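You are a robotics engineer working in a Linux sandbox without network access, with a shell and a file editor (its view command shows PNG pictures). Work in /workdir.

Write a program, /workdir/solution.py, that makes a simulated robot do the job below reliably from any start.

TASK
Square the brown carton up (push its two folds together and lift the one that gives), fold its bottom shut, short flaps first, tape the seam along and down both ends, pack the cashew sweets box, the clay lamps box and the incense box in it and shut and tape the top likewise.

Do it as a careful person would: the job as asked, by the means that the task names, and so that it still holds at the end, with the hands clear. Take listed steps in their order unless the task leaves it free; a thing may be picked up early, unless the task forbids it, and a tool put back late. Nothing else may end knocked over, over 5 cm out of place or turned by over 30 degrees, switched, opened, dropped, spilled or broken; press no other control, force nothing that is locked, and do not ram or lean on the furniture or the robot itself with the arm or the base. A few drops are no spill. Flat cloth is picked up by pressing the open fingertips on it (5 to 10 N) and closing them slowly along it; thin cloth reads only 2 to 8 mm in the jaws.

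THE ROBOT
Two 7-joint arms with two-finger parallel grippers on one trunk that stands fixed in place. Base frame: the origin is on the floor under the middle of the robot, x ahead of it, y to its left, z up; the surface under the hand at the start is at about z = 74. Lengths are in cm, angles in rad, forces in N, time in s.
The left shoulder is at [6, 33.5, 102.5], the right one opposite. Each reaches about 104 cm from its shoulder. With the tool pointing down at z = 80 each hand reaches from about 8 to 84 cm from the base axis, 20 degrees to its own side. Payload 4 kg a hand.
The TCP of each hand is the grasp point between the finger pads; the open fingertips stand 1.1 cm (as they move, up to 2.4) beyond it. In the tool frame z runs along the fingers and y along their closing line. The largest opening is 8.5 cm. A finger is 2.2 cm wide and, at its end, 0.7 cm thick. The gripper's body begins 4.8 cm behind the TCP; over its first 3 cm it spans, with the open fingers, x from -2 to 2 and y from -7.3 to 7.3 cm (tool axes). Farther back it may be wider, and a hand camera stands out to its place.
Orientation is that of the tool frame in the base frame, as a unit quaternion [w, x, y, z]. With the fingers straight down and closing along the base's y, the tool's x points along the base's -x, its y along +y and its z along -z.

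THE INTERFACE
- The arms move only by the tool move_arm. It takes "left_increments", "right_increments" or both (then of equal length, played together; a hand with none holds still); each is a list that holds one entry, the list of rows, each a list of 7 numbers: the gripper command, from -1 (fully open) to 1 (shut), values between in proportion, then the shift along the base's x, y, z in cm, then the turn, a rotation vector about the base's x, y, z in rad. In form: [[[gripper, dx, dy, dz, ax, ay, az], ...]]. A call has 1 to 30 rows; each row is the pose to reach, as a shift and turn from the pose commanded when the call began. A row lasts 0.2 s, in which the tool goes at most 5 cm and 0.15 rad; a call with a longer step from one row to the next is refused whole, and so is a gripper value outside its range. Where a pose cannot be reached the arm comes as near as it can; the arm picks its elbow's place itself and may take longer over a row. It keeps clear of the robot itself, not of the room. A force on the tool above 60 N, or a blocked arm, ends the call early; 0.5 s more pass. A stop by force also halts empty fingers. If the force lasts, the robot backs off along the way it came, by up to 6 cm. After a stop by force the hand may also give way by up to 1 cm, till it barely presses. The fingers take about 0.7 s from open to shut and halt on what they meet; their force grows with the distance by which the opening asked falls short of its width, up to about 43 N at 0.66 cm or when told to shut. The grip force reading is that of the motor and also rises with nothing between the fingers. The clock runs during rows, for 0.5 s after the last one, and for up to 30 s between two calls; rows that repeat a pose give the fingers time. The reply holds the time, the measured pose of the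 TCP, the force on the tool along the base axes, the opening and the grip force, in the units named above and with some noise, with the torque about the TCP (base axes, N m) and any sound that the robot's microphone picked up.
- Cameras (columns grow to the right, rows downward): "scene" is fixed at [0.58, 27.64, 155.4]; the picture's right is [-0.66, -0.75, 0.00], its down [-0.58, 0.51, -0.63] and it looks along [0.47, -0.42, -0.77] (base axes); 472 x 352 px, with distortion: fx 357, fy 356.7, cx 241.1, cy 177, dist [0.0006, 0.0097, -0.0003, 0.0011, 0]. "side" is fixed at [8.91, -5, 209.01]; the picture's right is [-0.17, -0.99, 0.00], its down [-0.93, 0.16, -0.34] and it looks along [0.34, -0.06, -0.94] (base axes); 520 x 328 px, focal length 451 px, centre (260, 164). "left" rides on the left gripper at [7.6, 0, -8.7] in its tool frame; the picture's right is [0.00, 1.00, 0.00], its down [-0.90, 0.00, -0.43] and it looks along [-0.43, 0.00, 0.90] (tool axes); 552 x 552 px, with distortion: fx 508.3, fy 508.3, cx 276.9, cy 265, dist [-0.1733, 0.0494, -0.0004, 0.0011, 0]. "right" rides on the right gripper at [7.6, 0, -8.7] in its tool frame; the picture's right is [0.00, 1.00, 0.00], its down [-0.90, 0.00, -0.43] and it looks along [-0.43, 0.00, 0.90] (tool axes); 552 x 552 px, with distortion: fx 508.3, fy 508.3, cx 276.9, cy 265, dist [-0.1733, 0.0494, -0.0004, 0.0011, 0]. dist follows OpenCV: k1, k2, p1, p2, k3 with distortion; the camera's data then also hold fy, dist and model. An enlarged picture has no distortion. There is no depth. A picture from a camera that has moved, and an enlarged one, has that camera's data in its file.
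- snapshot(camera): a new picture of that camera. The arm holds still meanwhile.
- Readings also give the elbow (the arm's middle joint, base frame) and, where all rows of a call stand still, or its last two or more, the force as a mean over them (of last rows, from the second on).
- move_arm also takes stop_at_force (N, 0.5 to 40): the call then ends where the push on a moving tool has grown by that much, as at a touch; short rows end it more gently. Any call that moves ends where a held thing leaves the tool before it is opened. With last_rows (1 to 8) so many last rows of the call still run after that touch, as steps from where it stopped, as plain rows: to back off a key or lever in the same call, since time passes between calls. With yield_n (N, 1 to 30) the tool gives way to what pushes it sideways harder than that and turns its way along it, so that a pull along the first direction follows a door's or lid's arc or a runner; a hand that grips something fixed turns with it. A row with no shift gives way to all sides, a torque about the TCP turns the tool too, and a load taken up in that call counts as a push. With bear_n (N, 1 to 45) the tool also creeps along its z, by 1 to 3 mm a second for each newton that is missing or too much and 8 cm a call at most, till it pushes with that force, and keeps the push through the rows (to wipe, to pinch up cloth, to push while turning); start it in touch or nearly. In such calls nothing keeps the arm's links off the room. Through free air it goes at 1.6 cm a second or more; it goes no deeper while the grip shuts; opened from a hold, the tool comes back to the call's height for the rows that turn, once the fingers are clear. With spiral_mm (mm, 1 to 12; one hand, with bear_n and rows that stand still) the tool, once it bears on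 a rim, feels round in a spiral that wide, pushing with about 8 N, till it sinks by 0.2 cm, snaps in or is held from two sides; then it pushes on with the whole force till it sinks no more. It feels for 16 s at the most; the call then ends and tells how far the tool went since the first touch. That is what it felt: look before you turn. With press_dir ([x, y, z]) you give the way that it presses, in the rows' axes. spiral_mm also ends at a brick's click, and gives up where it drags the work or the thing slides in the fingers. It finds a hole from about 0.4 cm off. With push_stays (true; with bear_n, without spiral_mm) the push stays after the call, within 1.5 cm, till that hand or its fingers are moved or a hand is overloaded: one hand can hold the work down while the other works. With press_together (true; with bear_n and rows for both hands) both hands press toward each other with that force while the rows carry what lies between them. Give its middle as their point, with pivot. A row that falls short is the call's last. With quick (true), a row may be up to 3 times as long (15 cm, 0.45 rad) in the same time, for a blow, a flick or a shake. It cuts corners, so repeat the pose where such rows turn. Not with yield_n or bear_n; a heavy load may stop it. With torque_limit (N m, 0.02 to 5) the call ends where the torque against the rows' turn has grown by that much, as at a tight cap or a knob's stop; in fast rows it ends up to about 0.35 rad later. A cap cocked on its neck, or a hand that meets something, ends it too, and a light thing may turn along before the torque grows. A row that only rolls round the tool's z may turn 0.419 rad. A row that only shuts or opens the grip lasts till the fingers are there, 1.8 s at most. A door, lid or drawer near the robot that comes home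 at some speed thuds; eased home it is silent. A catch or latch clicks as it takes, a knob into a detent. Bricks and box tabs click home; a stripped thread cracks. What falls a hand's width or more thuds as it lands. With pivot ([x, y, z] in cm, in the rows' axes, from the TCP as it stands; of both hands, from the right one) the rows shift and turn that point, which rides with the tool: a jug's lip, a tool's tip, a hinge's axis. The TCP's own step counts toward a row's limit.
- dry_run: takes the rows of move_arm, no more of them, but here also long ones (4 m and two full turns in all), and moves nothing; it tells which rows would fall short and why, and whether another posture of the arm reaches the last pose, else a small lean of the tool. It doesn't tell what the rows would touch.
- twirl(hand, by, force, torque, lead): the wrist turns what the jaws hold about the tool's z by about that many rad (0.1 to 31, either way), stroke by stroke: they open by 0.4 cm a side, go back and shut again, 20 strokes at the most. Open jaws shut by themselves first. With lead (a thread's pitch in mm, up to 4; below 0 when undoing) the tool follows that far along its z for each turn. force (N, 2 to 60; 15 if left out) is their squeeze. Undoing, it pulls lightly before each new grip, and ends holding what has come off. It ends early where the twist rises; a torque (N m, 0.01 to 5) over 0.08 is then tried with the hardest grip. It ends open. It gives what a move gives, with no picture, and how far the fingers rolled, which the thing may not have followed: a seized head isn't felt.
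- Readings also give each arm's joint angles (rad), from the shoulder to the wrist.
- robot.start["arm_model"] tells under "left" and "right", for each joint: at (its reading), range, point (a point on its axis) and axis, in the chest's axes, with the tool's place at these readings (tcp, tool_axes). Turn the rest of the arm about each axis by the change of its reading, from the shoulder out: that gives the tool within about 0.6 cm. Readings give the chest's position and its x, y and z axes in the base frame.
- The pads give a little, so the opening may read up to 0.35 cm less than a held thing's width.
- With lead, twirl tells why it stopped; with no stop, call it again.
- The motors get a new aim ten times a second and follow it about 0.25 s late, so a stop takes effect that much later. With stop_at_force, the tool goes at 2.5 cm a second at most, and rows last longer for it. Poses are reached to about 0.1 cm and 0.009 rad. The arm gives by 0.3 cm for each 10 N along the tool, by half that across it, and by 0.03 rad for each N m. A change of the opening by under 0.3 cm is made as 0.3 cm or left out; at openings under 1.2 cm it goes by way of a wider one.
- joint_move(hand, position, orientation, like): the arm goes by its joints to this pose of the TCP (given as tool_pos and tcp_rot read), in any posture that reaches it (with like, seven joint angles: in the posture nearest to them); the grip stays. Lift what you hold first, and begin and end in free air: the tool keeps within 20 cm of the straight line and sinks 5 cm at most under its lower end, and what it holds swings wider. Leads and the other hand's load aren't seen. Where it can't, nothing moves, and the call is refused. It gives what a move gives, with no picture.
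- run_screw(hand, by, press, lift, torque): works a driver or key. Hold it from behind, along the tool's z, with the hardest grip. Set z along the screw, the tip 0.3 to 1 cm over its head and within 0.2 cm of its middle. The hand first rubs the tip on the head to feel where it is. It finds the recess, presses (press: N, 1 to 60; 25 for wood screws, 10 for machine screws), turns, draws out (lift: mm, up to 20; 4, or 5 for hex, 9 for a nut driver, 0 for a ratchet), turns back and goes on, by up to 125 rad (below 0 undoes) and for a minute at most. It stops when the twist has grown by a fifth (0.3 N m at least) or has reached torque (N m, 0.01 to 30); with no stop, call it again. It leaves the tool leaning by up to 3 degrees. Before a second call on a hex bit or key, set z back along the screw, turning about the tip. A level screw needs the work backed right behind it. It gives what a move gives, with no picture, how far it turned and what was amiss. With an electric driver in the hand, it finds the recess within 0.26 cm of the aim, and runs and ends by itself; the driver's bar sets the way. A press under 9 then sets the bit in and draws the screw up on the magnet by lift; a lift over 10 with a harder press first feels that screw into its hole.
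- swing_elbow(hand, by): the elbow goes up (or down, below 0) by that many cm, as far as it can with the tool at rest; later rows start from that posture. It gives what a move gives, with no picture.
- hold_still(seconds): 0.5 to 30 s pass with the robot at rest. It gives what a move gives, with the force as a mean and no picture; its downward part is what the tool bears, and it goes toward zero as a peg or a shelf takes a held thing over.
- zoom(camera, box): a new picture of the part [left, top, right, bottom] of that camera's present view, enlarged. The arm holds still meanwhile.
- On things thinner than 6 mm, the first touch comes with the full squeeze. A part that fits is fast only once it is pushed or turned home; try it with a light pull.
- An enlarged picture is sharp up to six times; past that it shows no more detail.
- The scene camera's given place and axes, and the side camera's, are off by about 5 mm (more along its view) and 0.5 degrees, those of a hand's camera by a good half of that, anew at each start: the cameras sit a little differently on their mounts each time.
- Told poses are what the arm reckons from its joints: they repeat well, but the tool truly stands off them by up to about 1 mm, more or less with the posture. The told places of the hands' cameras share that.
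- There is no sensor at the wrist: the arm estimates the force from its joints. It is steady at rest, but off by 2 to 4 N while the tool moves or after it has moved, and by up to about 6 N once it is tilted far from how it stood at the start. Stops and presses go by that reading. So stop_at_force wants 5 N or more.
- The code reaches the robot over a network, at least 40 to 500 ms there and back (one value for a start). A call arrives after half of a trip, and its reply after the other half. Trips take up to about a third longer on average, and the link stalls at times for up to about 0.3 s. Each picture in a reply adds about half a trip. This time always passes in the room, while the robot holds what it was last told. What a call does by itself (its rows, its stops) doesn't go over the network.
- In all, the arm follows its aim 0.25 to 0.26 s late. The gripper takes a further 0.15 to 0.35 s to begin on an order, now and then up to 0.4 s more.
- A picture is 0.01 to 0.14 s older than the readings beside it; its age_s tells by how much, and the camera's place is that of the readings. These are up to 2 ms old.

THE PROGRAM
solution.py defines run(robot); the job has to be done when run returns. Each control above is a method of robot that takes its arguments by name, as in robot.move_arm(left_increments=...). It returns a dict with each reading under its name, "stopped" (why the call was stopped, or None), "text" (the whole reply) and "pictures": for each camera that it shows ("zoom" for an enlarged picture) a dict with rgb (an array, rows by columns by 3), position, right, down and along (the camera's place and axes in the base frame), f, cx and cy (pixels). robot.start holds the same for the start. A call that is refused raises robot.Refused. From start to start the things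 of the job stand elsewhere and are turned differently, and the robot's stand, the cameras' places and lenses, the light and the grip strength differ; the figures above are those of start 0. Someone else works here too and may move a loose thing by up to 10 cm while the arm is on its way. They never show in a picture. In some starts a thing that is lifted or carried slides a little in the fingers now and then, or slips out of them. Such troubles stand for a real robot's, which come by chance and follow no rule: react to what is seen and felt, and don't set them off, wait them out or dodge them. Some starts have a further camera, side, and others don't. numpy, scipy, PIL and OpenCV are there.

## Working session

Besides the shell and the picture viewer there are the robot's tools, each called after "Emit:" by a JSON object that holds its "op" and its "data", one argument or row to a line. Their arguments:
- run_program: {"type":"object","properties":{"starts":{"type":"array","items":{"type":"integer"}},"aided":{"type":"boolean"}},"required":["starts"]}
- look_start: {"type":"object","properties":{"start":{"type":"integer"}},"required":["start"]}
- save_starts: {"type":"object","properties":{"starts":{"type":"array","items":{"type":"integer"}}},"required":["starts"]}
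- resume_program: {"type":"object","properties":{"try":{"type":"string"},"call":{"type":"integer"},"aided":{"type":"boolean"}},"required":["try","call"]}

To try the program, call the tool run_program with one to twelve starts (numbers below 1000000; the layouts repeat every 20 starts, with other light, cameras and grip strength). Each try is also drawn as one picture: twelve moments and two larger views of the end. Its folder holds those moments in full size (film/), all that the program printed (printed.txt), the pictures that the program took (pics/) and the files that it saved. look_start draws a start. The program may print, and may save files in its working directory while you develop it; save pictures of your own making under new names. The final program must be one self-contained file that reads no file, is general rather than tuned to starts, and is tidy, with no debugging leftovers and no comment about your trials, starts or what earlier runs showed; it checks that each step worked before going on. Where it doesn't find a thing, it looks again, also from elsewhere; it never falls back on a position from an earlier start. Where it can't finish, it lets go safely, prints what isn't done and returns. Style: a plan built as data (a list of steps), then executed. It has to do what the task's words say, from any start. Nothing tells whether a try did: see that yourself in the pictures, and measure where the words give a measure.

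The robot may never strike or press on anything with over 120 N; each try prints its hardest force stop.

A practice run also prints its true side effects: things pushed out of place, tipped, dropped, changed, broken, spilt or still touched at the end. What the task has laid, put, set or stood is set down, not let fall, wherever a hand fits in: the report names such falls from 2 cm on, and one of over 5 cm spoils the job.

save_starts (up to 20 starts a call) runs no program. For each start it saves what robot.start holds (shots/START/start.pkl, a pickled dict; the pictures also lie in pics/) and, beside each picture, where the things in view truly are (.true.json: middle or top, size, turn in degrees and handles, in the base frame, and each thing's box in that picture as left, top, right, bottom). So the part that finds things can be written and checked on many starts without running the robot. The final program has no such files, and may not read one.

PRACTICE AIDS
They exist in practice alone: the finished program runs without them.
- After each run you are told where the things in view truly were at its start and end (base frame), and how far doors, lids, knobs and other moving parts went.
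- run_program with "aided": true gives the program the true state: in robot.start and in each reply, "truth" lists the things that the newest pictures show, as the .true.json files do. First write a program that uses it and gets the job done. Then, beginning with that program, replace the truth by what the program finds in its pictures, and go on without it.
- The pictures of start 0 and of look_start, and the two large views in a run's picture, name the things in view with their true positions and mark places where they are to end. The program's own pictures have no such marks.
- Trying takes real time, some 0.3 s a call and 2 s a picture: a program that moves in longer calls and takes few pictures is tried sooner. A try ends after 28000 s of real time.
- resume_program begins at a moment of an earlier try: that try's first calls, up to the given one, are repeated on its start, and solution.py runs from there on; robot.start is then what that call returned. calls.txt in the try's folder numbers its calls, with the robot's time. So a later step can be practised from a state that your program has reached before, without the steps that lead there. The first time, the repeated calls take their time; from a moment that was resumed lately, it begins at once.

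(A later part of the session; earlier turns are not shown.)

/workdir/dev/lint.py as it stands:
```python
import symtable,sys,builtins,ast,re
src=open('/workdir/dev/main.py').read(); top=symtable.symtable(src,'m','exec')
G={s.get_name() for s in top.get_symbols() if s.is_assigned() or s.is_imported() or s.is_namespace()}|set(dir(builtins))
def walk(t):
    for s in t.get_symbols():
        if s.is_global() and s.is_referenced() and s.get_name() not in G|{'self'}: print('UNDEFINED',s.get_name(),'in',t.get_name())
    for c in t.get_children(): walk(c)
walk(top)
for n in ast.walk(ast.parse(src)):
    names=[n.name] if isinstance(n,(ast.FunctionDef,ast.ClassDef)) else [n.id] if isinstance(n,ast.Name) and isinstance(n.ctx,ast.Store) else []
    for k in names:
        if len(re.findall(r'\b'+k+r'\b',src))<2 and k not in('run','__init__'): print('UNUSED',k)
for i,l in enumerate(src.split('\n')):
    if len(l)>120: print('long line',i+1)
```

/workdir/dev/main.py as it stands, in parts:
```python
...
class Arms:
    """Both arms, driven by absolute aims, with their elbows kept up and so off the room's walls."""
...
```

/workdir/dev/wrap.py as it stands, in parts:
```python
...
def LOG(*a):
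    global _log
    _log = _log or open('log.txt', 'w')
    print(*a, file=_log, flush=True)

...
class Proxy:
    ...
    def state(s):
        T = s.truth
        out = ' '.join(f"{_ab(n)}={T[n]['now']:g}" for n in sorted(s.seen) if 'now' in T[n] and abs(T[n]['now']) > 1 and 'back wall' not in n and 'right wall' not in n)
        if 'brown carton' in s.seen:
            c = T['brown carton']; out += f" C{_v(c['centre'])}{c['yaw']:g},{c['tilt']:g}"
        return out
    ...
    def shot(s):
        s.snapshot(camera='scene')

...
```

```bash
cd /workdir; cat dev/src/h_plan.py; cat dev/go.sh; cat dev/wrap.py; cat dev/p_peek.py
```

```text
# ---------------------------------------------------------------- the plan

@dataclass(frozen=True)
class Step:
    name: str
    act: Callable
    worked: Callable
    tries: int = 3
    back: int = 0    # how many steps to go back when the tries are used up
    retreat: Callable = back_off


def shutting(end, posture):
    return [
        Step(f"fold the {end} flaps, short ones first", fold_flaps, flaps_are_folded, retreat=let_go),
        Step(f"turn the {end} seam to the tape gun", partial(swivel, to_tape=True), is_ready_to_tape, retreat=let_go),
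        Step(f"take the tape gun for the {end}", take_gun, gun_is_ready, tries=5),
        Step(f"tape the {end} seam", tape_seam, seam_is_taped, tries=1, back=1, retreat=withdraw_gun),
        Step(f"put the tape gun back after the {end}", return_gun, gun_is_back, tries=5),
        Step(f"turn the taped {end} straight", partial(swivel, to_tape=False),
             partial(rests, state=(posture, CLOSED)), retreat=let_go),
        Step(f"check the ends of the {end} tape", see_tape_ends, ends_are_taped, tries=1, back=5),
    ]


def tumbling(name, posture, way):
    return Step(name, partial(tumble, posture=posture, way=way), partial(rests, state=(posture, UNFOLDED)),
                retreat=let_go)


def packing(name, slot):
    return Step(f"pack the {name}", partial(pack, name=name, slot=slot), partial(is_packed, name=name), tries=5)


MOST_SETBACKS = 2
PLAN = [
    Step("find the things", survey, lambda job: job.tape_site is not None),
    Step("clear the work site", clear_site, site_is_clear, tries=6),
    Step("lay the flat carton straight", lay_straight, lies_straight, tries=4),
    Step("square the carton up", square_up, is_square, tries=1, back=1, retreat=let_go),
    tumbling("stand it bottom up", BOTTOM_UP, 1),
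    *shutting("bottom", BOTTOM_UP),
    tumbling("lay it on its side", ON_ITS_SIDE, -1),
    tumbling("stand it upright", UPRIGHT, -1),
    packing("cashew sweets box", -4.2),
    Step("slide it aside", partial(slide_aside, name="cashew sweets box"), partial(is_aside, name="cashew sweets box")),
    packing("clay lamps box", 4.6),
    packing("incense box", -1.8),
    *shutting("top", UPRIGHT),
]


def attempt(job, step, action):
    """Run an action; gives its result and whether it went without trouble."""
    try:
        return action(job), True
    except (Trouble, job.robot.Refused) as trouble:
        print(f"{step.name}: {trouble}")
        return False, False


def carry_out(job, step):
    for _ in range(step.tries):
        if not attempt(job, step, step.act)[1]:
            attempt(job, step, step.retreat)
        if attempt(job, step, step.worked)[0]:
            return True
    return False


def give_up(job, steps):
    if job.arms.holding["right"]:
        attempt(job, steps[0], return_gun)
    attempt(job, steps[0], back_off)
    print("Not done: " + "; ".join(step.name for step in steps))


def run(robot):
    job, number, setbacks = Job(robot), 0, Counter()
    while number < len(PLAN):
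        step = PLAN[number]
        if carry_out(job, step):
            number += 1
        elif step.back and setbacks[number] < MOST_SETBACKS:
            print(f"{step.name}: it has not worked, so it is done again")
            setbacks[number] += 1
            number -= step.back
        else:
            give_up(job, PLAN[number:])
            return
    print("The carton is packed and taped.")
#!/bin/bash
# usage: go.sh "python settings" [extra files]
cd /workdir; cat dev/src/[a-h]_*.py > dev/main.py
S="$1"; shift
{ cat dev/main.py dev/wrap.py "$@"; echo "$S"; echo "if TRIES: PLAN = [replace(s, tries=TRIES) for s in PLAN]"; } > solution.py; python3 -m py_compile solution.py
python3 dev/lint.py


# ================================================================ development wrapper
import pickle, glob, traceback, sys
np.set_printoptions(precision=2, suppress=True, linewidth=250)
_log = None
def LOG(*a):
    global _log
    _log = _log or open('log.txt', 'w')
    print(*a, file=_log, flush=True)

def _ab(n): return ''.join(w[0] for w in n.replace('brown carton ', '').split())
def _v(a): return '(' + ','.join(f'{x:.1f}' for x in a) + ')'
def _i(a): return '(' + ','.join(f'{x:.0f}' for x in a) + ')'

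class Proxy:
    def __init__(s, robot, n):
        s.robot, s.n, s.start, s.Refused, s.truth, s.seen = robot, n, robot.start, robot.Refused, {}, []
        s.job = None; s.rel = {}; s.note(robot.start); s.clock = 0; s.film = False
    def note(s, r):
        s.seen = [t['name'] for t in r.get('truth', [])]
        for t in r.get('truth', []):
            n = t['name']; old = s.truth.get(n); s.truth[n] = t
            if s.job and (n in BOXES or 'gun' in n) and 'left_tool_pos' in r:
                h = [h for h in SIDES if s.job.arms.holding[h] and s.job.arms.holding[h] in n]
                if h:
                    R = Rotation.from_quat(np.roll(r[h[0] + '_tcp_rot'], -1)).as_matrix()
                    rel = (np.array(t['centre']) - r[h[0] + '_tool_pos']) @ R
                    if n not in s.rel or np.linalg.norm(rel - s.rel[n]) > 0.35: LOG('   HELD', _ab(n), _v(rel), t.get('tilt')); s.rel[n] = rel
                else:
                    if n not in s.rel and old and np.linalg.norm(np.subtract(t['centre'], old['centre'])) > 0.5: LOG('   MOVED', _ab(n), _v(old['centre']), _v(t['centre']), t['yaw'], t.get('tilt'))
                    s.rel.pop(n, None)
    def state(s):
        T = s.truth
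        out = ' '.join(f"{_ab(n)}={T[n]['now']:g}" for n in sorted(s.seen) if 'now' in T[n] and abs(T[n]['now']) > 1 and 'back wall' not in n and 'right wall' not in n)
        if 'brown carton' in s.seen:
            c = T['brown carton']; out += f" C{_v(c['centre'])}{c['yaw']:g},{c['tilt']:g}"
        return out
    def __getattr__(s, name):
        def call(**kw):
            f = sys._getframe(1); who = []
            while f:
                if f.f_code.co_name not in ('_play', 'move', 'move_both', 'shift', 'grip', 'call', 'touch', '<listcomp>', '<lambda>'):
                    who.append(f'{f.f_code.co_name}:{f.f_lineno}')
                f = f.f_back
            who = who[0].replace('_rows_with_elbow_up', 'elbow')
            try:
                r = getattr(s.robot, name)(**kw)
            except s.Refused as e:
                LOG('   REFUSED', name, who, e); raise
            s.n += 1; s.note(r)
            if 'left_tool_pos' in r:
                s.clock = r['clock']
                hs = [h for h in SIDES if h + '_increments' in kw or kw.get('hand') == h or np.linalg.norm(r[h + '_contact_force']) > 6]
                line = ' '.join(f"{h[0].upper()}{_v(r[h+'_tool_pos'])}F{_i(r[h+'_contact_force'])}w{r[h+'_width']:.1f}" for h in hs)
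                warn = f" e{_i(r[kw['hand']+'_elbow'])}" if name == 'swing_elbow' else ''
                for h in SIDES:
                    q = r[h + '_joint angles']
                    if abs(q[5]) > 1.97 or abs(q[6]) > 2.9 or q[3] < 0.35 or q[3] > 2.45 or abs(r[h+'_elbow'][1]) > 52: warn += f" ?{h[0]}q{_v(q)}e{_i(r[h+'_elbow'])}"
                std = ('stops so far', 'hardest press', 'clock', 'left_', 'right_', 'chest', 'left joints allow', 'right joints allow')
                ex = [l.replace('the force on the tool changed by as much as was asked', 'TOUCH').split('; the commanded')[0] for l in r['text'].split('\n') if l and not l.startswith(std) and not (name == 'swing_elbow' and 'out of reach' in l)]
                LOG(f"{s.n} {r['clock']:.0f}s {who} {line} | {s.state()}{warn}", *(['!', *ex] if ex else []))
                if s.film and name == 'move_arm': s.shot()
            elif who.split(':')[0] != 'shot':
                LOG(f"{s.n} pic {kw.get('camera')}")
            return r
        return call
    def shot(s):
        s.snapshot(camera='scene')

def _watch(name, report):
    plain = getattr(Job, name)
    def watched(job, *a, **k):
        r = plain(job, *a, **k)
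        try: LOG('   seen', name, report(job, job.robot.truth, r, *a))
        except (KeyError, TypeError): pass
        return r
    setattr(Job, name, watched)

def _p(p): return f'({p.x:.1f},{p.y:.1f},{p.turn:.1f})'
def _err(p, t, per=360): return '' if t is None else f" err({p.x-t['centre'][0]:.2f},{p.y-t['centre'][1]:.2f},{wrapped(p.turn-t['yaw'],per):.1f})"
def _flat(T):
    c = T.get('brown carton')
    return c and {'centre': Place(*c['centre'][:2], c['yaw']).world([8.5, 0, 0]), 'yaw': c['yaw'] + 90}
_watch('see_flat_carton', lambda j, T, r: _p(j.carton) + _err(j.carton, _flat(T)))
_shg, _shb = see_held_gun, see_held_box
def see_held_gun(j):
    r = _shg(j); LOG('   seen held gun', r, _v(j.holds['right'].at), f"{lean_of(j.holds['right']):.1f}"); return r
def see_held_box(j, p, l):
    h = j.holds['left']; _shb(j, p, l)
    LOG('   seen held box', len(p), j.holds['left'] is not h, _v(j.holds['left'].at - h.at), f"{lean_of(j.holds['left']):.1f}")
_watch('find_carton', lambda j, T, r, *a: f'{r} {_p(j.carton)} skew {j.skew:.1f} folds {_i(j.folds)}')
_watch('find_box', lambda j, T, r, n, *a: f'{n} {r} ' + (_p(j.boxes[n].place) + str(j.boxes[n].size) + _err(j.boxes[n].place, T.get(n), 180) if r else ''))
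_watch('find_gun', lambda j, T, r, *a: f'{r} ' + (_p(j.gun) + f'{j.gun.roll},{j.gun.pitch}' + _err(j.gun, T.get('red tape gun')) if r else ''))
_best_fit = best_fit
_fits = []
def best_fit(views, name, shape, guesses, spread):
    values, match = _best_fit(views, name, shape, guesses, spread)
    LOG('      fit', name, None if values is None else _v(values), f'{match:.2f}')
    if values is not None and (name in ('carton', 'tape gun') or len(values) == 4) or match < 0.55:
        ims = []
        for v in views:
            im = (v.rgb * 120).clip(0, 255).astype(np.uint8).copy()
            im[cv2.morphologyEx(v.masks[name], cv2.MORPH_GRADIENT, np.ones((2, 2))) > 0] = (255, 0, 255)
            if values is not None:
                parts = shape(values)
                for p in v.outline(parts)[0] @ v.pixels(np.vstack(parts)): cv2.circle(im, tuple(p.round().astype(int)), 1, (0, 255, 0), -1)
            ims.append(im)
        cv2.imwrite(f'fit_{_fits[0].n:03d}_{_ab(name)}{100*match:.0f}.jpg', np.hstack(ims)[..., ::-1])
    return values, match

_ffg = fit_fallen_gun
def fit_fallen_gun(*a):
    r = _ffg(*a); LOG('      fit fallen', a[1:], r[0], f'{r[1]:.2f}'); return r
_tc = tape_contrast
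def tape_contrast(*a):
    r = _tc(*a); LOG('   seen tape', r); return r
_moves = []
_plain_play = Arms._play
def _play(self, rows, **o):
    q0 = {h: self.joints(h) for h in rows[0]}
    n = _plain_play(self, rows, **o)
    for h in rows[0]:
        d = self.pose(h).at - self.aims[h].at
        if not o and np.linalg.norm(d) > 0.45 + np.linalg.norm(self.force(h)) / 12: LOG('   OFF', h, _v(d))
    if not o:
        _moves.extend((h, q0[h], [(r[h].at, r[h].axes) for r in rows], self.joints(h)) for h in q0)
        pickle.dump(_moves, open('moves.pkl', 'wb'))
    return n
Arms._play = _play

def run(robot):
    first, state, n = 0, None, 0
    if RESUME:
        first, state, n = pickle.load(open(glob.glob(f'/workdir/runs/{RESUME[0]}*/state_{RESUME[1]:03d}.pkl')[0], 'rb'))
    robot = Proxy(robot, n); _fits.append(robot)
    if 'arm_model' not in robot.start:
        first0 = pickle.load(open('/workdir/shots/0/start.pkl', 'rb'))
        robot.start = {**robot.hold_still(seconds=0.5), 'arm_model': first0['arm_model']}
    job = robot.job = Job(robot)
    kinds = {c.__name__: c for c in (Aim, Place, Posture, Box, GunPlace)}
    def pack_(o):
        if type(o) in kinds.values(): return ('@', type(o).__name__, {k: pack_(v) for k, v in o.__dict__.items()})
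        return {k: pack_(v) for k, v in o.items()} if isinstance(o, dict) else o
    def unpack_(o):
        if isinstance(o, tuple) and len(o) == 3 and isinstance(o[0], str) and o[0] == '@': return kinds[o[1]](**unpack_(o[2]))
        return {k: unpack_(v) for k, v in o.items()} if isinstance(o, dict) else o
    if state:
        job.__dict__.update(unpack_(state[0])); job.arms.__dict__.update(unpack_(state[1]))
        if 'packed' not in state[0]:
            for k, name in zip((14, 16, 17), BOXES):
                if first > k: job.packed[name] = job.boxes.pop(name)
    if HOOK: HOOK(job)
    number, setbacks = first - 1, Counter()
    while True:
        number += 1
        if number > min(LAST, len(PLAN) - 1): break
        step = PLAN[number]
        LOG(f'== {number} {step.name}')
        robot.film = number in FILM
        try:
            ok = carry_out(job, step)
        except Exception:
            print(traceback.format_exc()[-900:]); ok = False
        if not ok and step.back and setbacks[number] < MOST_SETBACKS and not TRIES:
            print(f'SETBACK at step {number}'); setbacks[number] += 1; number -= step.back + 1; continue
        if not ok:
            robot.shot()
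            print(f'FAILED step {number} {step.name} at call {robot.n}, {robot.clock} s'); return
        pickle.dump((number + 1, (pack_({k: v for k, v in job.__dict__.items() if k not in ('robot', 'arms', 'tape_efforts')}),
                                  pack_({k: v for k, v in job.arms.__dict__.items() if k not in ('robot', 'reading', 'chains')})), robot.n),
                    open(f'state_{robot.n:03d}.pkl', 'wb'))
        if 13 < number < 18: LOG('   packed', *[_ab(n) + _v(job.carton.local(b.place.origin)[:2]) + _err(b.place, robot.truth.get(n), 180) for n, b in job.packed.items()])
        LOG(f'   done {number} at call {robot.n}')
    print(f'done to step {min(LAST, len(PLAN) - 1)}, call {robot.n}, {robot.clock} s')

RESUME, LAST, FILM, HOOK, TRIES = None, 99, (), None, None
import numpy as np
def run(robot):
    r = robot.start
    print('\n'.join(l for l in r['text'].split('\n') if not l.startswith('chest')))
    r = robot.hold_still(seconds=0.5)
    print('still', r['right_tool_pos'], r['right_contact_force'], r['right_moment'], r['left_contact_force'])
    r = robot.snapshot(camera='scene')
    for t in r.get('truth', []):
        if t['name'] in ('red tape gun', 'brown carton', 'brown carton inside'): print({k: v for k, v in t.items() if 'box' not in k})
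    robot.zoom(camera='scene', box=[130, 0, 340, 160])
    robot.snapshot(camera='side')
    robot.snapshot(camera='left')
    robot.snapshot(camera='right')
```

View /workdir/runs/083_start31337/film.png

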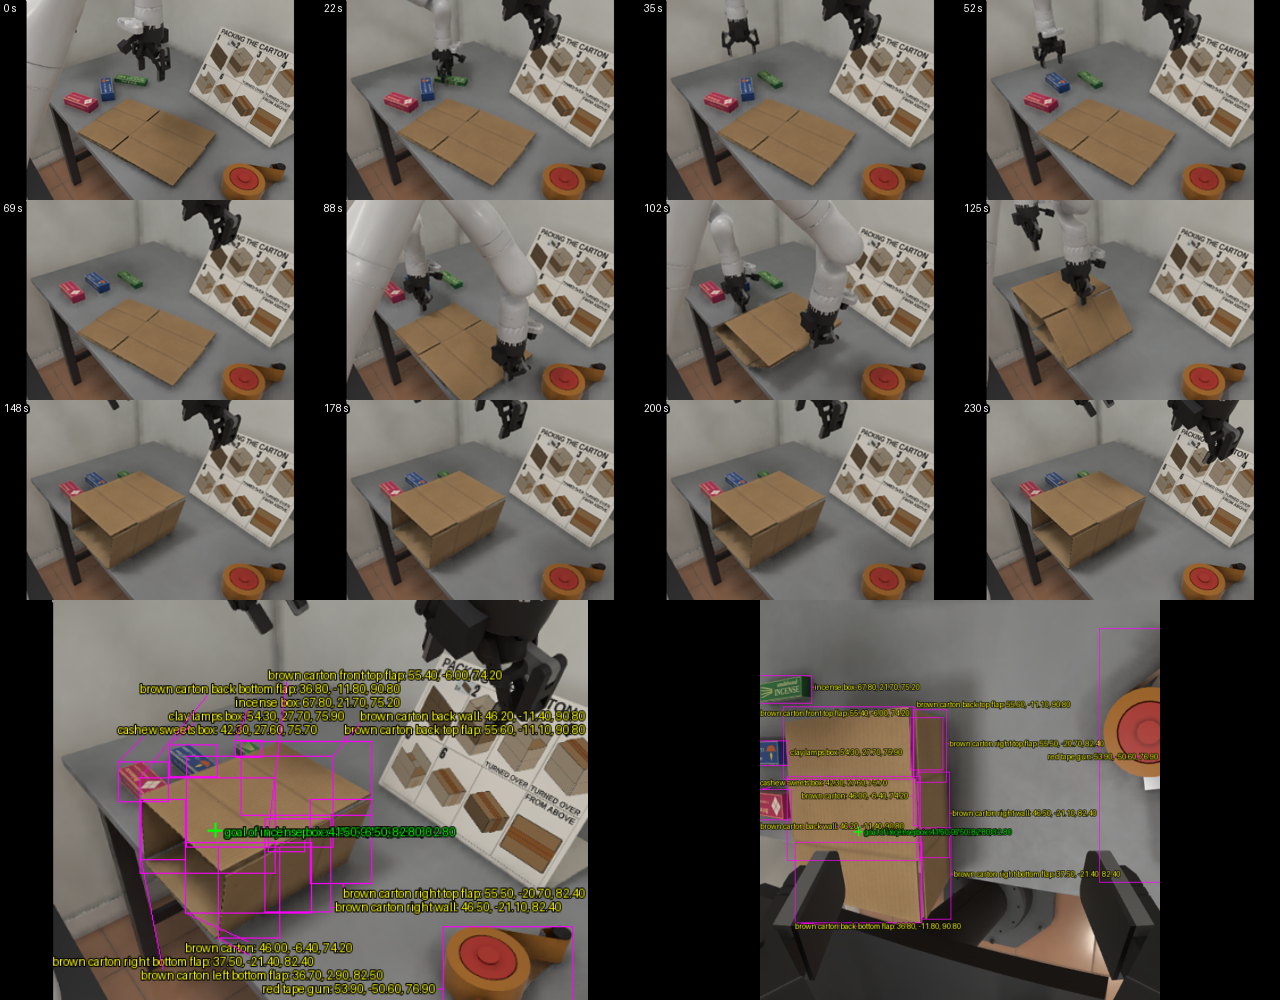

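```bash
cd /workdir; cat dev/src/d_job.py; ls runs/083_start31337/film runs/083_start31337/pics | head -60
```

```text
# ---------------------------------------------------------------- what is known of the work

NEAREST = 18.0    # the table is not used any nearer to the trunk
PLACE_SPREAD = (5, 5, 20)
UNFOLDED, TENTED, CLOSED = (0, 0, 0, 0), (88, 88, 50, 50), (90, 90, 90, 90)
FLAP_SPREADS = {UNFOLDED: (15, 3, 3, 3, 3), TENTED: (2, 20, 20, 12, 12), CLOSED: (2, 1, 1, 1, 1)}
BOX_SPOTS = [Place(52, 16), Place(42, 8), Place(60, 6), Place(52, 26), Place(48, -8)]
GUN_SPOTS = [Place(48, -55), Place(58, -62), Place(40, -62), Place(52, -42)]
CARTON_SPOTS = [Place(48, -20), Place(54, -12), Place(42, -12), Place(50, -28)]


def overlook(place, side, apart=20):
    return looking(vec(56, place.y + side * apart, TABLE + 53), place.origin + 14 * Z)


def above(place, height):
    return looking(place.origin + height * Z, place.origin, place.axes[:, 0])


@dataclass(frozen=True)
class Box:
    place: Place
    size: tuple

    def footprint(self, margin=0.0):
        length, width, _ = self.size
        return self.place.world(box_block((length + 2 * margin, width + 2 * margin, 0)))[[0, 2, 6, 4]]

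    def corners(self, margin=0.0):
        return self.footprint(margin)[:, :2]

    def nears(self, other, margin):
        return cv2.intersectConvexConvex(np.float32(self.corners(margin)), np.float32(other.corners()))[0] > 0


class Job:
    """The robot, and what it has seen of the table and the things on it."""

    def __init__(self, robot):
        self.robot, self.arms, self.cameras = robot, Arms(robot), {}
        self.near_edge = self.left_edge = self.site = self.tape_site = None
        self.carton = self.posture = self.flaps = self.skew = self.folds = None
        self.gun = self.gun_home = self.tape_ends = None
        self.boxes, self.packed, self.holds, self.tape_efforts = {}, {}, {}, Counter()
        self.settled = set()    # the boxes that are not to be taken from the carton again

    def view(self, hand):
        picture = self.robot.snapshot(camera=hand)["pictures"][hand]
        if hand not in self.cameras:
            grey = table_colour(picture)
            self.cameras[hand] = grey, mount_error(View(picture, grey, np.zeros(3)), self.arms.pose(hand))
        return View(picture, *self.cameras[hand])

    def views_from(self, **aims):
        self.arms.travel(**aims)
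        return [self.view(hand) for hand in aims]

    def carton_views(self):
        """Views of the carton by the free hands: where it was last, then from other spots."""
        hands = [hand for hand in SIDES if not self.arms.holding[hand]]
        for spot in filter(None, [self.carton] + CARTON_SPOTS):
            yield self.views_from(**{hand: overlook(spot, SIDES[hand]) for hand in hands})

    def see_flat_carton(self):
        for views in self.carton_views():
            guesses = [(x, y, turn + 90) for x, y, turn in views[0].blobs("carton", 1, 300, 1)]
            values, match = best_fit(views, "carton", standing([FLAT_CARTON]), guesses, PLACE_SPREAD)
            if match > 0.62:
                ways_round = [Place(*values[:2], wrapped(values[2] + half)) for half in (0, 180)]
                self.carton = min(ways_round, key=lambda place: slit_brightness(views, place))
                return
        raise Trouble("the flat carton is not to be seen")

    def find_carton(self, views, states):
        """Look for the squared carton in these views, in one of these states of its posture and flaps."""
        fits = {}
        for posture, flaps in states:
            spots = [(self.carton.x, self.carton.y)]
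            spots += [blob[:2] for blob in views[0].blobs("carton", 1.3 * posture.waist, 200, 1)]
            guesses = [(*spot, self.carton.turn, 0, *flaps) for spot in spots]
            fits[posture, flaps] = best_fit(views, "carton", posture.shape, guesses, PLACE_SPREAD + FLAP_SPREADS[flaps])
        state = max(fits, key=lambda state: fits[state][1])
        values, match = fits[state]
        if match > 0.6:
            self.carton, self.skew, self.folds = Place(*values[:3]), values[3], values[4:]
            self.posture, self.flaps = state
        return match > 0.6

    def see_carton(self, *states):
        """Find the squared carton in its last state or one of these; gives the views that show it."""
        for views in self.carton_views():
            if self.find_carton(views, {*states, (self.posture, self.flaps)} - {(None, None)}):
                return views
        raise Trouble("the carton does not rest as it should")

    def find_box(self, name, views):
        """Look for a box on the table in these views, lying flat or on its long side."""
        length, width, height = BOXES[name]
        guesses = list(views[0].blobs(name, height / 2, 12, 1.5))
        guesses += [astuple(self.boxes[name].place)] if name in self.boxes else []
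        fits = [(size, *best_fit(views, name, standing([box_block(size)]), guesses, PLACE_SPREAD))
                for size in ((length, width, height), (length, height, width))]
        size, values, match = max(fits, key=lambda found: found[2] + 0.15 * (found[0][1] == width))
        if match > 0.55:
            self.boxes[name] = Box(Place(*values[:2], wrapped(values[2] + 20, 180) - 20), size)
        return match > 0.55

    def see_boxes(self, names):
        missing, known = set(names), [box.place for box in self.boxes.values()]
        for spot in sorted(BOX_SPOTS, key=lambda spot: any(abs(spot.y - place.y) > 24 for place in known)):
            views = self.views_from(left=above(spot, 62))
            missing = {name for name in missing if not self.find_box(name, views)}
            if not missing:
                return
        raise Trouble(f"not to be seen: {', '.join(sorted(missing))}")

    def find_gun(self, views):
        guesses = [(x, y, turn + half) for x, y, turn in views[0].blobs("tape gun", 5, 25, 4) for half in (0, 180)]
        fits = {(0, 0): best_fit(views, "tape gun", standing([GUN_HUB, GUN_HANDLE]), guesses, PLACE_SPREAD)}
        if fits[0, 0][1] < 0.8:
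            fits.update({fall: fit_fallen_gun(views, *fall) for fall in GUN_FALLS})
        last = astuple(self.gun)[3:] if self.gun else None
        rest = max(fits, key=lambda rest: fits[rest][1] + 0.08 * (rest == last))
        values, match = fits[rest]
        if match > 0.6:
            self.gun = GunPlace(*values[:2], wrapped(values[2]), *rest)
        return match > 0.6

    def gun_views(self):
        """Views of the table's right part, each followed by a closer one of what is red in it."""
        for spot in GUN_SPOTS:
            views = self.views_from(right=above(spot, 56))
            yield views
            for blob in list(views[0].blobs("tape gun", 3, 10, 4))[:1]:
                yield self.views_from(right=looking(Place(*blob).origin + vec(0, 15, 48), Place(*blob).origin))

    def see_gun(self):
        for views in self.gun_views():
            if self.find_gun(views):
                return views[0]
        raise Trouble("the tape gun is not to be seen")


def fit_fallen_gun(views, roll, pitch):
    """Fit those coloured parts of the gun that its side plate leaves bare; each of them has to show."""
    def shape(values):
        return [GunPlace(*values, roll, pitch).world(part) for part in parts]

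    view, colour = views[0], "tape gun and roll"
    parts = GUN_UNDERSIDE if roll == 180 else [GUN_HANDLE, GUN_ROLL, GUN_TAPE, GUN_NOSE]
    handle = GunPlace(0, 0, 0, roll, pitch).world(parts[0].mean(0))
    fits = [(None, 0.0)]
    for (x, y, turn), half in product(view.blobs("tape gun", handle[2] - TABLE, 15, 0), (0, 180)):
        guess = (*Place(x, y, turn + half).world(-handle)[:2], turn + half)
        values, match = fit(views, colour, shape, guess, PLACE_SPREAD)
        shares = [sample(view.masks[colour], view.pixels((part + part.mean(0)) / 2)).mean() for part in shape(values)]
        if min(shares) > 0.4:
            fits.append((values, match))
    return max(fits, key=lambda result: result[1])


def slit_brightness(views, place):
    """How bright the flat carton is where the slits between its upper flaps should be."""
    grid = block(np.r_[-12:-6:0.5, 6:12:0.5], FOLD - END_WALL + np.arange(-1, 1.1, 0.1), [1.0]).reshape(24, -1, 3)
    return sum(sample(view.rgb[..., 0], view.pixels(place.world(grid))).min(1).mean() for view in views)


def survey(job):
    """Find the things and the table's edges, and choose where to work."""
    arms, ways = job.arms, {}
    for (hand, side), first in zip(SIDES.items(), (above(BOX_SPOTS[0], 62), above(GUN_SPOTS[0], 56))):
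        chain = arms.chains[hand]
        unwound = chain.posture(chain.zero * (1, 1, 1, 1, 1, 1, 0.5))[2]
        ways[hand] = [Aim(vec(45, side * 30, TABLE + 40), unwound, OPEN), first]
    arms.move(**ways)
    job.see_boxes(BOXES)
    leftmost = max(box.corners()[:, 1].max() for box in job.boxes.values())
    view, = job.views_from(left=above(max(BOX_SPOTS, key=lambda spot: spot.y), 62))
    job.left_edge = leftmost + first_edge(view, vec(view.eye[0] + 8, leftmost, TABLE), Y, 30, 0.06)
    view = job.see_gun()
    job.near_edge = max(NEAREST, job.gun.x - first_edge(view, vec(job.gun.x, view.eye[1], TABLE), -X, 40, 0.3))
    job.see_flat_carton()
    job.site = Place(np.clip(45, job.near_edge + 13, job.near_edge + 20), max(-10, job.gun.y + 43))
    job.tape_site = Place(np.clip(47, job.near_edge + 11, job.near_edge + 25), max(-18, job.gun.y + 28), -55)


runs/083_start31337/film:
00_0s.png
01_22s.png
02_35s.png
03_52s.png
04_69s.png
05_88s.png
06_102s.png
07_125s.png
08_148s.png
09_178s.png
10_200s.png
11_230s.png

runs/083_start31337/pics:
000_left.json
000_left.png
000_right.json
000_right.png
000_scene.json
000_scene.png
000_side.json
000_side.png
005_left.json
005_left.png
007_left.json
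007_left.png
008_right.json
008_right.png
010_left.json
010_left.png
011_right.json
011_right.png
014_left.json
014_left.png
018_left.json
018_left.png
028_left.json
028_left.png
031_left.json
031_left.png
042_left.json
042_left.png
046_left.json
046_left.png
055_left.json
055_left.png
057_left.json
057_left.png
058_right.json
058_right.png
068_left.json
068_left.png
069_right.json
069_right.png
095_left.json
095_left.png
096_right.json
096_right.png
097_left.json
```

```bash
cd /workdir; cat dev/src/a_base.py
```

```text
"""Square a flat carton up, shut and tape its bottom, pack three boxes, shut and tape its top.

Lengths are in cm, angles in degrees and forces in N. A thing's own frame has its origin on the
table under its middle; the carton's has x across its seam and y along it, toward the left hand.
"""
import re
from collections import Counter
from copy import copy
from dataclasses import astuple, dataclass, replace
from functools import partial
from itertools import product
from typing import Callable

import cv2
import numpy as np
from scipy.optimize import least_squares
from scipy.spatial.transform import Rotation

X, Y, Z = np.eye(3)
TABLE = 74.0
SIDES = {"left": 1, "right": -1}
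OPEN, SHUT = 8.5, 0.0


class Trouble(Exception):
    """A step did not go as it should."""


# ---------------------------------------------------------------- geometry

def vec(*values):
    return np.array(values, float)


def unit(vector):
    return np.asarray(vector, float) / np.linalg.norm(vector)


def rot(axis, angle):
    return Rotation.from_rotvec(np.radians(angle) * axis).as_matrix()


def angle_of(cosine):
    return np.degrees(np.arccos(np.clip(cosine, -1, 1)))


def turn_between(start, end):
    return Rotation.from_matrix(end @ start.T).as_rotvec()


def wrapped(angle, period=360):
    return (angle + period / 2) % period - period / 2


def sweep(start, end, step=5.0):
    """Evenly spaced values after start, up to and with end."""
    return np.linspace(start, end, max(1, int(np.ceil(abs(end - start) / step))) + 1)[1:]


DOWN = np.column_stack([X, -Y, -Z])


def outward(side, lean):
    """A hand leaning out to its own side, with its camera on the outside."""
    return rot(X, -side * lean) @ rot(Z, side * 90) @ DOWN


def finger_length(opening):
    return np.interp(opening, [0, 2, 4, 6, 7.5, OPEN], [2.4, 2.4, 2.22, 1.87, 1.46, 1.1])


@dataclass(frozen=True)
class Aim:
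    """A pose of a hand's TCP, with the opening of its fingers."""
    at: np.ndarray
    axes: np.ndarray
    opening: float

    @property
    def tip(self):
        return self.at + finger_length(self.opening) * self.axes[:, 2]

    def shifted(self, by):
        return replace(self, at=self.at + by)

    def raised(self, height):
        """The same aim, at least so high above the table."""
        return self.shifted(max(0, TABLE + height - self.at[2]) * Z)

    def opened(self, opening):
        return replace(self, opening=opening)

    def slid(self, x, y, z, pitch, turn=0.0):
        return Aim(self.at + (x, y, z), rot(Z, turn) @ rot(Y, pitch) @ self.axes, self.opening)

    def carried(self, points, hold):
        """Where points of a held thing are, given the hand's pose in the thing's frame."""
        return self.at + (points - hold.at) @ hold.axes @ self.axes.T


@dataclass(frozen=True)
class Place:
    """Where a thing stands on the table and how it is turned."""
    x: float
    y: float
    turn: float = 0.0

    @property
    def origin(self):
        return vec(self.x, self.y, TABLE)

    @property
    def axes(self):
        return rot(Z, self.turn)

    def world(self, points):
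        return self.origin + np.asarray(points, float) @ self.axes.T

    def local(self, points):
        return (points - self.origin) @ self.axes

    def aim(self, tip, axes, opening=SHUT):
        """The aim that has the fingertips at a point of this frame."""
        return Aim(self.world(tip - finger_length(opening) * axes[:, 2]), self.axes @ axes, opening)

    def holding(self, hold):
        """The aim that has a thing at this place, given the hand's pose in the thing's frame."""
        return Aim(self.world(hold.at), self.axes @ hold.axes, hold.opening)

    def distance(self, other):
        return np.hypot(self.x - other.x, self.y - other.y)

    def way_to(self, other):
        start, end = vec(self.x, self.y, self.turn), vec(other.x, other.y, other.turn)
        share = 5.0 / max(5.0, abs(other.turn - self.turn))
        return [Place(*(start + part * (end - start))) for part in sweep(0, 1, share)]


# ---------------------------------------------------------------- the things

CARD = 0.35
END, FLANK = 12.2, 8.68                # from the carton's middle to its short and its long walls
SHORT_HINGE, LONG_HINGE = 4.7, 5.05    # from the middle of the walls to the flaps' hinges
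FLAP = 8.5
FOLD = 20.5                            # from the middle of the flat carton to its folds
END_WALL = 17.0

BOXES = {"cashew sweets box": (13.0, 5.6, 3.4),
         "clay lamps box": (13.5, 5.2, 3.8),
         "incense box": (15.0, 4.2, 2.4)}
FRAME_SHARE = 0.14                     # of a top's width, taken by its printed frame

# Hue, half its range and least saturation, once the table is made grey.
COLOURS = {"carton": (36.5, 9, 0.25),
           "tape gun": (4, 9, 0.3),
           "tape roll": (24, 11, 0.44),
           "cashew sweets box": (339, 15, 0.13),
           "clay lamps box": (220, 22, 0.2),
           "incense box": (122, 38, 0.17)}

# The tape gun's frame: x from the handle to the roller, y toward the blade, z along the roll.
GUN_ROLLER, ROLLER_RADIUS = vec(14.15, -5.05, 2.9), 1.2
GUN_GRIP = vec(-5.0, -1.7, 3.2)


def block(xs, ys, zs):
    return np.array(list(product(xs, ys, zs)), float)


def disc(x, y, z, radius):
    angles = np.radians(np.arange(0, 360, 12))
    return vec(x, y, z) + radius * np.column_stack([np.cos(angles), np.sin(angles), 0 * angles])


def box_block(size):
    length, width, height = size
    return block((-length / 2, length / 2), (-width / 2, width / 2), (0, height))


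GUN_HUB = disc(3.6, 0.85, 5.45, 3.55)
GUN_ROLL = np.vstack([disc(3.6, 0.85, z, 5.4) for z in (0.5, 5.3)])
GUN_HANDLE = block((-15.2, -1.9), (-2.8, -0.6), (1.6, 4.8))
GUN_NOSE = np.vstack([disc(*GUN_ROLLER[:2], z, ROLLER_RADIUS) for z in (0.4, 5.4)])
GUN_TAPE = np.array([(x, y, z) for x, y in ((8.4, 3.35), (13.1, -5.6)) for z in (0.5, 5.3)])
GUN_BODY = np.vstack([GUN_ROLL, GUN_HANDLE, GUN_HUB, GUN_NOSE, disc(3.6, -1.0, 0, 3.2)])
GUN_UNDERSIDE = [block((-15.2, -5.0), (-2.8, -0.6), (1.6, 4.8)), GUN_ROLL[GUN_ROLL[:, 1] > 2.3]]
GUN_FALLS = ((180, 0), (90, -7), (270, -21), (270, 48))    # the rolls and pitches at which a fallen gun rests
FLAT_CARTON = block((-13.5, 13.5), (0.15 - FOLD, FOLD - 0.15), (0.3, 1.0))


@dataclass(frozen=True)
class GunPlace(Place):
    """Where the tape gun rests, hub up or else rolled about its handle and pitched."""
    roll: float = 0.0
    pitch: float = 0.0

    @property
    def origin(self):
        return vec(self.x, self.y, TABLE - (GUN_BODY @ self.axes[2]).min())

    @property
    def axes(self):
        return rot(Z, self.turn) @ rot(Y, self.pitch) @ rot(X, self.roll)


@dataclass(frozen=True)
class Posture:
    """How the squared carton rests; its flaps that count are those up, or those ahead when it lies."""
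    tilt: float
    depth: float    # from the middle of the walls to the other end

    @property
    def waist(self):
        return FLANK + CARD / 2 if self.tilt else self.depth

    @property
    def top(self):
        return self.waist + LONG_HINGE + CARD / 2

    def shape(self, values):
        """Convex parts for x, y, turn, skew and the folds of the left, right, far and near flap."""
        skew, outer = np.radians(values[3]), CARD / 2
        flank, end = FLANK + outer, END + outer
        parts = [block((-flank, flank), (-end, end), (-self.depth, SHORT_HINGE + outer))]
        for out, fold in zip((Y, -Y, X, -X), values[4:]):
            half = (END if out[0] else FLANK) - 0.45
            flap = block((-half, half), (0, FLAP), (-outer, outer))
            parts.append(hinge(out) + flap @ [np.cross(Z, out), *flap_axes(out, fold)])
        pose = np.array([[np.cos(skew), -np.sin(skew), 0], Y, Z]) @ rot(Y, self.tilt).T
        return [Place(*values[:3]).world(part @ pose + self.waist * Z) for part in parts]


TUBE = Posture(90, LONG_HINGE + FLAP)
BOTTOM_UP = Posture(0, LONG_HINGE + FLAP)
ON_ITS_SIDE = Posture(90, LONG_HINGE + CARD / 2)
UPRIGHT = Posture(0, LONG_HINGE + CARD / 2)


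def hinge(out):
    """The middle of the hinge on the wall that faces out, from the middle of the walls."""
    return FLANK * out + LONG_HINGE * Z if out[0] else END * out + SHORT_HINGE * Z


def flap_axes(out, fold):
    """The direction from a flap's hinge to its edge, and the way its outer face looks."""
    sin, cos = np.sin(np.radians(fold)), np.cos(np.radians(fold))
    return cos * Z - sin * out, cos * out + sin * Z


def standing(parts):
    """The shape of a rigid thing, as a function of its x, y and turn."""
    return lambda values: [Place(*values).world(part) for part in parts]
```

```bash
cd /workdir; cat dev/src/c_arms.py; python3 dev/verify.py v/ver1.png 083_start144 083_start145 083_start146 083_start147; python3 dev/verify.py v/ver2.png 083_start148 083_start149 083_start150 083_start151;  python3 dev/verify.py v/ver3.png 083_start260404 083_start700219 083_start950012; cat dev/verify.py
```

```text
# ---------------------------------------------------------------- moving

FAST, STEADY, SLOW, CREEP = 23.0, 11.0, 4.0, 1.6    # cm a second
ROW_TIME, ROW_TURN, MOST_ROWS = 0.2, 0.14, 30
SIDE_STIFFNESS, DOWN_STIFFNESS = 15.0, 22.0         # N for each cm that a hand is held back
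EASY_JOINTS = (0.0, 0.5, 0.0, 1.4, 0.0, 1.3, 0.0)
LEFT_SHOULDER = vec(6, 33.5, 102.5)
UPPER_ARM, FOREARM, HAND_LENGTH = 42.1, 31.4, 31.0
CLEAR_HEIGHT = 30.0
TOUCHED = "as much as was asked"


def to_wrist(hand, aim):
    return aim.at - HAND_LENGTH * aim.axes[:, 2] - LEFT_SHOULDER * (1, SIDES[hand], 1)


def overreach(hand, aim):
    """By how many cm a wrist is too near its shoulder or too far, or tens of degrees too bent or twisted."""
    line = to_wrist(hand, aim)
    distance = np.linalg.norm(line)
    dip = angle_of((distance ** 2 + FOREARM ** 2 - UPPER_ARM ** 2) / (2 * distance * FOREARM))
    bend = angle_of(rot(unit(np.cross(Z, line)), dip) @ unit(line) @ aim.axes[:, 2])
    twist = angle_of(unit(line[:2]) @ unit(aim.axes[:2, 0]))
    return max(26.5 - distance, distance - 70, (bend - 95) / 10, (twist - 160) / 10)


class Chain:
    """An arm's joints, to foresee where its elbow goes."""

    def __init__(self, model, chest):
        self.zero, self.axes = vec(*model["at"]), np.array(model["axis"])
        self.points = np.array([*model["point"], model["tcp"]]) + chest
        self.tool_axes = np.transpose(model["tool_axes"])

    def posture(self, joints):
        """The places of the joints and the TCP, the joints' axes and the tool's."""
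        turn, points, axes = np.eye(3), [self.points[0]], []
        turns = Rotation.from_rotvec((joints - self.zero)[:, None] * self.axes).as_matrix()
        for own, axis, link in zip(turns, self.axes, np.diff(self.points, axis=0)):
            turn = turn @ own
            points.append(points[-1] + turn @ link)
            axes.append(turn @ axis)
        return np.array(points), np.array(axes), turn @ self.tool_axes

    def reaching(self, joints, aim):
        """The nearest joint angles that put the tool at a nearby aim."""
        for _ in range(2):
            points, axes, tool = self.posture(joints)
            slopes = np.hstack([np.cross(axes, points[7] - points[:7]) / 30, axes])
            error = np.r_[(aim.at - points[7]) / 30, turn_between(tool, aim.axes)]
            joints = joints + slopes @ np.linalg.solve(slopes.T @ slopes + 1e-4 * np.eye(6), error)
        return joints

    def elbow_astray(self, joints):
        """By how many degrees the elbow has swung too far from straight up; on the right it has more room."""
        shoulder, elbow, wrist = self.posture(joints)[0][[1, 3, 5]]
        side = unit(np.cross(Z, wrist - shoulder))
        swing = angle_of(side @ unit(np.cross(elbow - shoulder, wrist - shoulder)))
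        return swing - np.interp(elbow[1], [-50, -35], [65, 26])


def is_wound(joints):
    return joints[5] < 0 or max(abs(joints[[0, 2, 4]])) > 2.0 or abs(joints[6]) > 3.0


class Arms:
    """Both arms, driven by absolute aims, with their elbows kept up and so off the room's walls."""

    def __init__(self, robot):
        self.robot, self.reading = robot, robot.start
        self.chains = {hand: Chain(robot.start["arm_model"][hand], robot.start["chest position"]) for hand in SIDES}
        self.aims = {hand: self.pose(hand).opened(OPEN) for hand in SIDES}
        self.holding = dict.fromkeys(SIDES)
        self.sounds = []

    def joints(self, hand):
        return vec(*self.reading[hand + "_joint angles"])

    def pose(self, hand):
        axes = Rotation.from_quat(np.roll(self.reading[hand + "_tcp_rot"], -1)).as_matrix()
        return Aim(vec(*self.reading[hand + "_tool_pos"]), axes, self.reading[hand + "_width"])

    def force(self, hand):
        return vec(*self.reading[hand + "_contact_force"])

    def squeeze(self, leftward):
        """How hard the two hands press toward each other."""
        return (self.force("left") - self.force("right")) @ leftward / 2

    def is_at(self, hand, aim):
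        return np.linalg.norm(aim.at - self.aims[hand].at) < 2.5 and not is_wound(self.joints(hand))

    def wait(self, seconds):
        self._note(self.robot.hold_still(seconds=seconds))

    def raise_elbow(self, hand):
        self._note(self.robot.swing_elbow(hand=hand, by=30))

    def move(self, speed=FAST, **ways):
        """Take the named hands through their lists of aims, together."""
        count = max(map(len, ways.values()))
        stages = [{hand: way[min(k, len(way) - 1)] for hand, way in ways.items()} for k in range(count)]
        while stages:
            rows = self._rows(stages, speed)
            count = min(self._rows_with_elbow_up(hand, rows[:MOST_ROWS]) for hand in ways)
            stages = rows[self._play(rows[:count]):]

    def travel(self, **aims):
        """Go near these aims through free air; an arm whose wrist would end flipped or wound up goes by its joints."""
        if all(self.is_at(hand, aim) for hand, aim in aims.items()):
            return
        for hand, aim in aims.items():
            *_, joints = self._foreseen(hand, self._rows([{hand: aim}], FAST))
            if is_wound(joints):
                self._unwind(hand, aim.raised(CLEAR_HEIGHT))
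        self.move(**{hand: [aim] for hand, aim in aims.items()})

    def move_both(self, speed, way):
        """The same, with each hand's aims given as a function of its side."""
        self.move(speed, **{hand: way(side) for hand, side in SIDES.items()})

    def shift(self, speed, **shifts):
        self.move(speed, **{hand: [self.aims[hand].shifted(by)] for hand, by in shifts.items()})

    def grip(self, hand, opening):
        self._play([{hand: self.aims[hand].opened(opening)}])

    def touch(self, force=7.0, **shifts):
        """Shift the named hands till one of them meets something; tells whether one did."""
        goals = {hand: self.aims[hand].shifted(by) for hand, by in shifts.items()}
        length = max(np.linalg.norm(by) for by in shifts.values())
        self._play(self._rows([goals], max(2.5, length / 5)), stop_at_force=force)
        if TOUCHED not in (self.reading["stopped"] or ""):
            return False
        self.aims.update({hand: self.pose(hand).opened(goal.opening) for hand, goal in goals.items()})
        return True

    def _unwind(self, hand, aim):
        self.move(**{hand: [self.aims[hand].raised(CLEAR_HEIGHT)]})
        orientation = np.roll(Rotation.from_matrix(aim.axes).as_quat(), 1)
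        try:
            self._note(self.robot.joint_move(hand=hand, position=aim.at.tolist(), orientation=orientation.tolist(),
                                             like=list(EASY_JOINTS)))
            self.aims[hand] = self.pose(hand).opened(self.aims[hand].opening)
        except self.robot.Refused:
            if self.joints(hand)[5] < 0:
                self._unflip(hand)

    def _unflip(self, hand):
        """Swing a wrist that is bent backward through its straight position, high above the table."""
        aim = self.aims[hand]
        self.move(**{hand: [aim.raised(2 * CLEAR_HEIGHT + HAND_LENGTH * aim.axes[2, 2])]})
        for goal in (-0.2, 0.5):
            *inner, bend, roll = self.joints(hand)
            postures = [self.chains[hand].posture(vec(*inner, step, roll)) for step in sweep(bend, goal, 0.13)]
            self.move(**{hand: [Aim(points[7], axes, aim.opening) for points, _, axes in postures]})

    def _rows(self, stages, speed):
        rows, last = [], self.aims
        for stage in stages:
            legs = {hand: (aim.at - last[hand].at, turn_between(last[hand].axes, aim.axes))
                    for hand, aim in stage.items()}
            count = max(max(np.linalg.norm(shift) / (speed * ROW_TIME), np.linalg.norm(turn) / ROW_TURN, 1)
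                        for shift, turn in legs.values())
            for part in sweep(0, 1, 1.001 / count):
                rows.append({hand: Aim(last[hand].at + part * shift,
                                       Rotation.from_rotvec(part * turn).as_matrix() @ last[hand].axes,
                                       stage[hand].opening) for hand, (shift, turn) in legs.items()})
            last = stage
        return rows

    def _rows_with_elbow_up(self, hand, rows):
        """Raise an elbow that has swung out; gives how many of the rows it then stays up for."""
        chain = self.chains[hand]
        if chain.elbow_astray(self.joints(hand)) > -8:
            self.raise_elbow(hand)
        limit = max(0, chain.elbow_astray(self.joints(hand)) + 8)
        for count, joints in enumerate(self._foreseen(hand, rows)):
            if count > 1 and chain.elbow_astray(joints) > limit:
                return count
        return len(rows)

    def _foreseen(self, hand, rows):
        joints = self.joints(hand)
        for row in rows:
            joints = self.chains[hand].reaching(joints, row[hand])
            yield joints

    def _play(self, rows, **options):
        """Run rows as one call; gives how many of them are done."""
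        for hand in rows[0]:
            start = self.aims[hand]
            options[hand + "_increments"] = [[
                [float(value) for value in (np.clip(1 - 2 * aim.opening / OPEN, -1, 1), *(aim.at - start.at),
                                            *turn_between(start.axes, aim.axes))]
                for aim in (row[hand] for row in rows)]]
        self._note(self.robot.move_arm(**options))
        self.aims.update(rows[-1])
        stop, text = self.reading["stopped"] or "", self.reading["text"]
        for hand, aim in self.aims.items():
            if "now the measured one" in text or f"{hand} hand out of reach" in text:
                self.aims[hand] = self.pose(hand).opened(aim.opening)
        lost = re.search(r"row (\d+) \((\w+) hand\): the held thing left", text)
        if lost and self.holding[lost[2]]:
            thing, self.holding[lost[2]] = self.holding[lost[2]], None
            raise Trouble(f"the {thing} slipped out of the fingers")
        if lost:
            return int(lost[1]) - 1
        if stop and TOUCHED not in stop:
            raise Trouble(stop)
        for hand, aim in rows[-1].items():
            if np.linalg.norm(self.aims[hand].at - aim.at) > 2.0 and not stop:
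                raise Trouble(f"the {hand} hand cannot reach")
        return len(rows)

    def _note(self, reading):
        self.reading = reading
        for line in re.findall(r"heard: (.*)", reading["text"]):
            self.sounds += re.findall(r"\w+", line)


/workdir/runs/083_start144 [233, 415] [234, 416] 314
/workdir/runs/083_start145 [214, 390] [215, 391] 291
/workdir/runs/083_start146 [210, 391] [211, 392] 289
/workdir/runs/083_start147 [213, 393] [214, 394] 293
/workdir/runs/083_start148 [217, 393] [218, 394] 294
/workdir/runs/083_start149 [224, 405] [225, 406] 304
/workdir/runs/083_start150 [220, 410] [221, 411] 310
/workdir/runs/083_start151 [248, 426] [249, 427] 328
/workdir/runs/083_start260404 [254, 488] [255, 489] 347
/workdir/runs/083_start700219 [235, 408] [236, 409] 311
/workdir/runs/083_start950012 [205, 390] [206, 391] 286
import sys,glob,json,os
import numpy as np
from PIL import Image,ImageDraw
out=sys.argv[1]; runs=[glob.glob(f'/workdir/runs/{r}')[0] for r in sys.argv[2:]]
S=270
m=Image.new('RGB',(S*5,S*len(runs)))
for row,run in enumerate(runs):
    def pics(side):
        fs=sorted(glob.glob(f'{run}/pics/*_{side}.png'))[1:]
        return [(f,json.load(open(f[:-3]+'json'))) for f in fs]
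    L,R=pics('left'),pics('right')
    def al(j):
        for k in ('along','looks_along','forward'):
            if k in j: return np.array(j[k])
        raise SystemExit(str(j))
    def like(P): return [f for f,j in P if al(j)@al(P[-1][1])>0.99]
    l,r=like(L),like(R)
    num=lambda f:int(os.path.basename(f)[:3])
    # packed: last left picture of the longest run of left-only pictures after the bottom is taped
    rs=[num(f) for f,_ in R if num(f)>num(l[0])]
    gaps=[(b-a,b) for a,b in zip(rs,rs[1:])]
    end=max(gaps)[1]
    packed=[f for f,_ in L if num(f)<end-3][-1]
    print(run,[num(f) for f in l],[num(f) for f in r],num(packed))
    for c,f in enumerate([l[0],r[0],packed,l[-1],r[-1]]):
        im=Image.open(f).convert('RGB').crop((40,20,512,492)).resize((S,S),Image.LANCZOS)
        ImageDraw.Draw(im).text((2,2),run[-3:]+' '+os.path.basename(f),fill=(255,255,0))
        m.paste(im,(c*S,row*S))
m.save(out)
```

```bash
cd /workdir; cat > dev/x_sq.py <<'EOF'

_plain_wait = Arms.wait
def _wait(self, seconds):
    for _ in range(4):
        _plain_wait(self, seconds / 4); self.robot.shot(); LOG('     waited', self.robot.state())
Arms.wait = _wait
_plain_move = Arms.move
def _move(self, *a, **k):
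    if set(k) == {'right'} and len(k['right']) > 9 and sys._getframe(1).f_code.co_name == 'square_up':
        way = k['right']
        for i in range(0, len(way), 2):
            _plain_move(self, *a, right=way[i:i + 2]); self.robot.shot(); LOG('     part', self.robot.state())
        return
    return _plain_move(self, *a, **k)
Arms.move = _move
EOF
dev/go.sh "LAST=3; TRIES=0; MOST_SETBACKS=0" dev/x_sq.py
```

```text
(no output)
```

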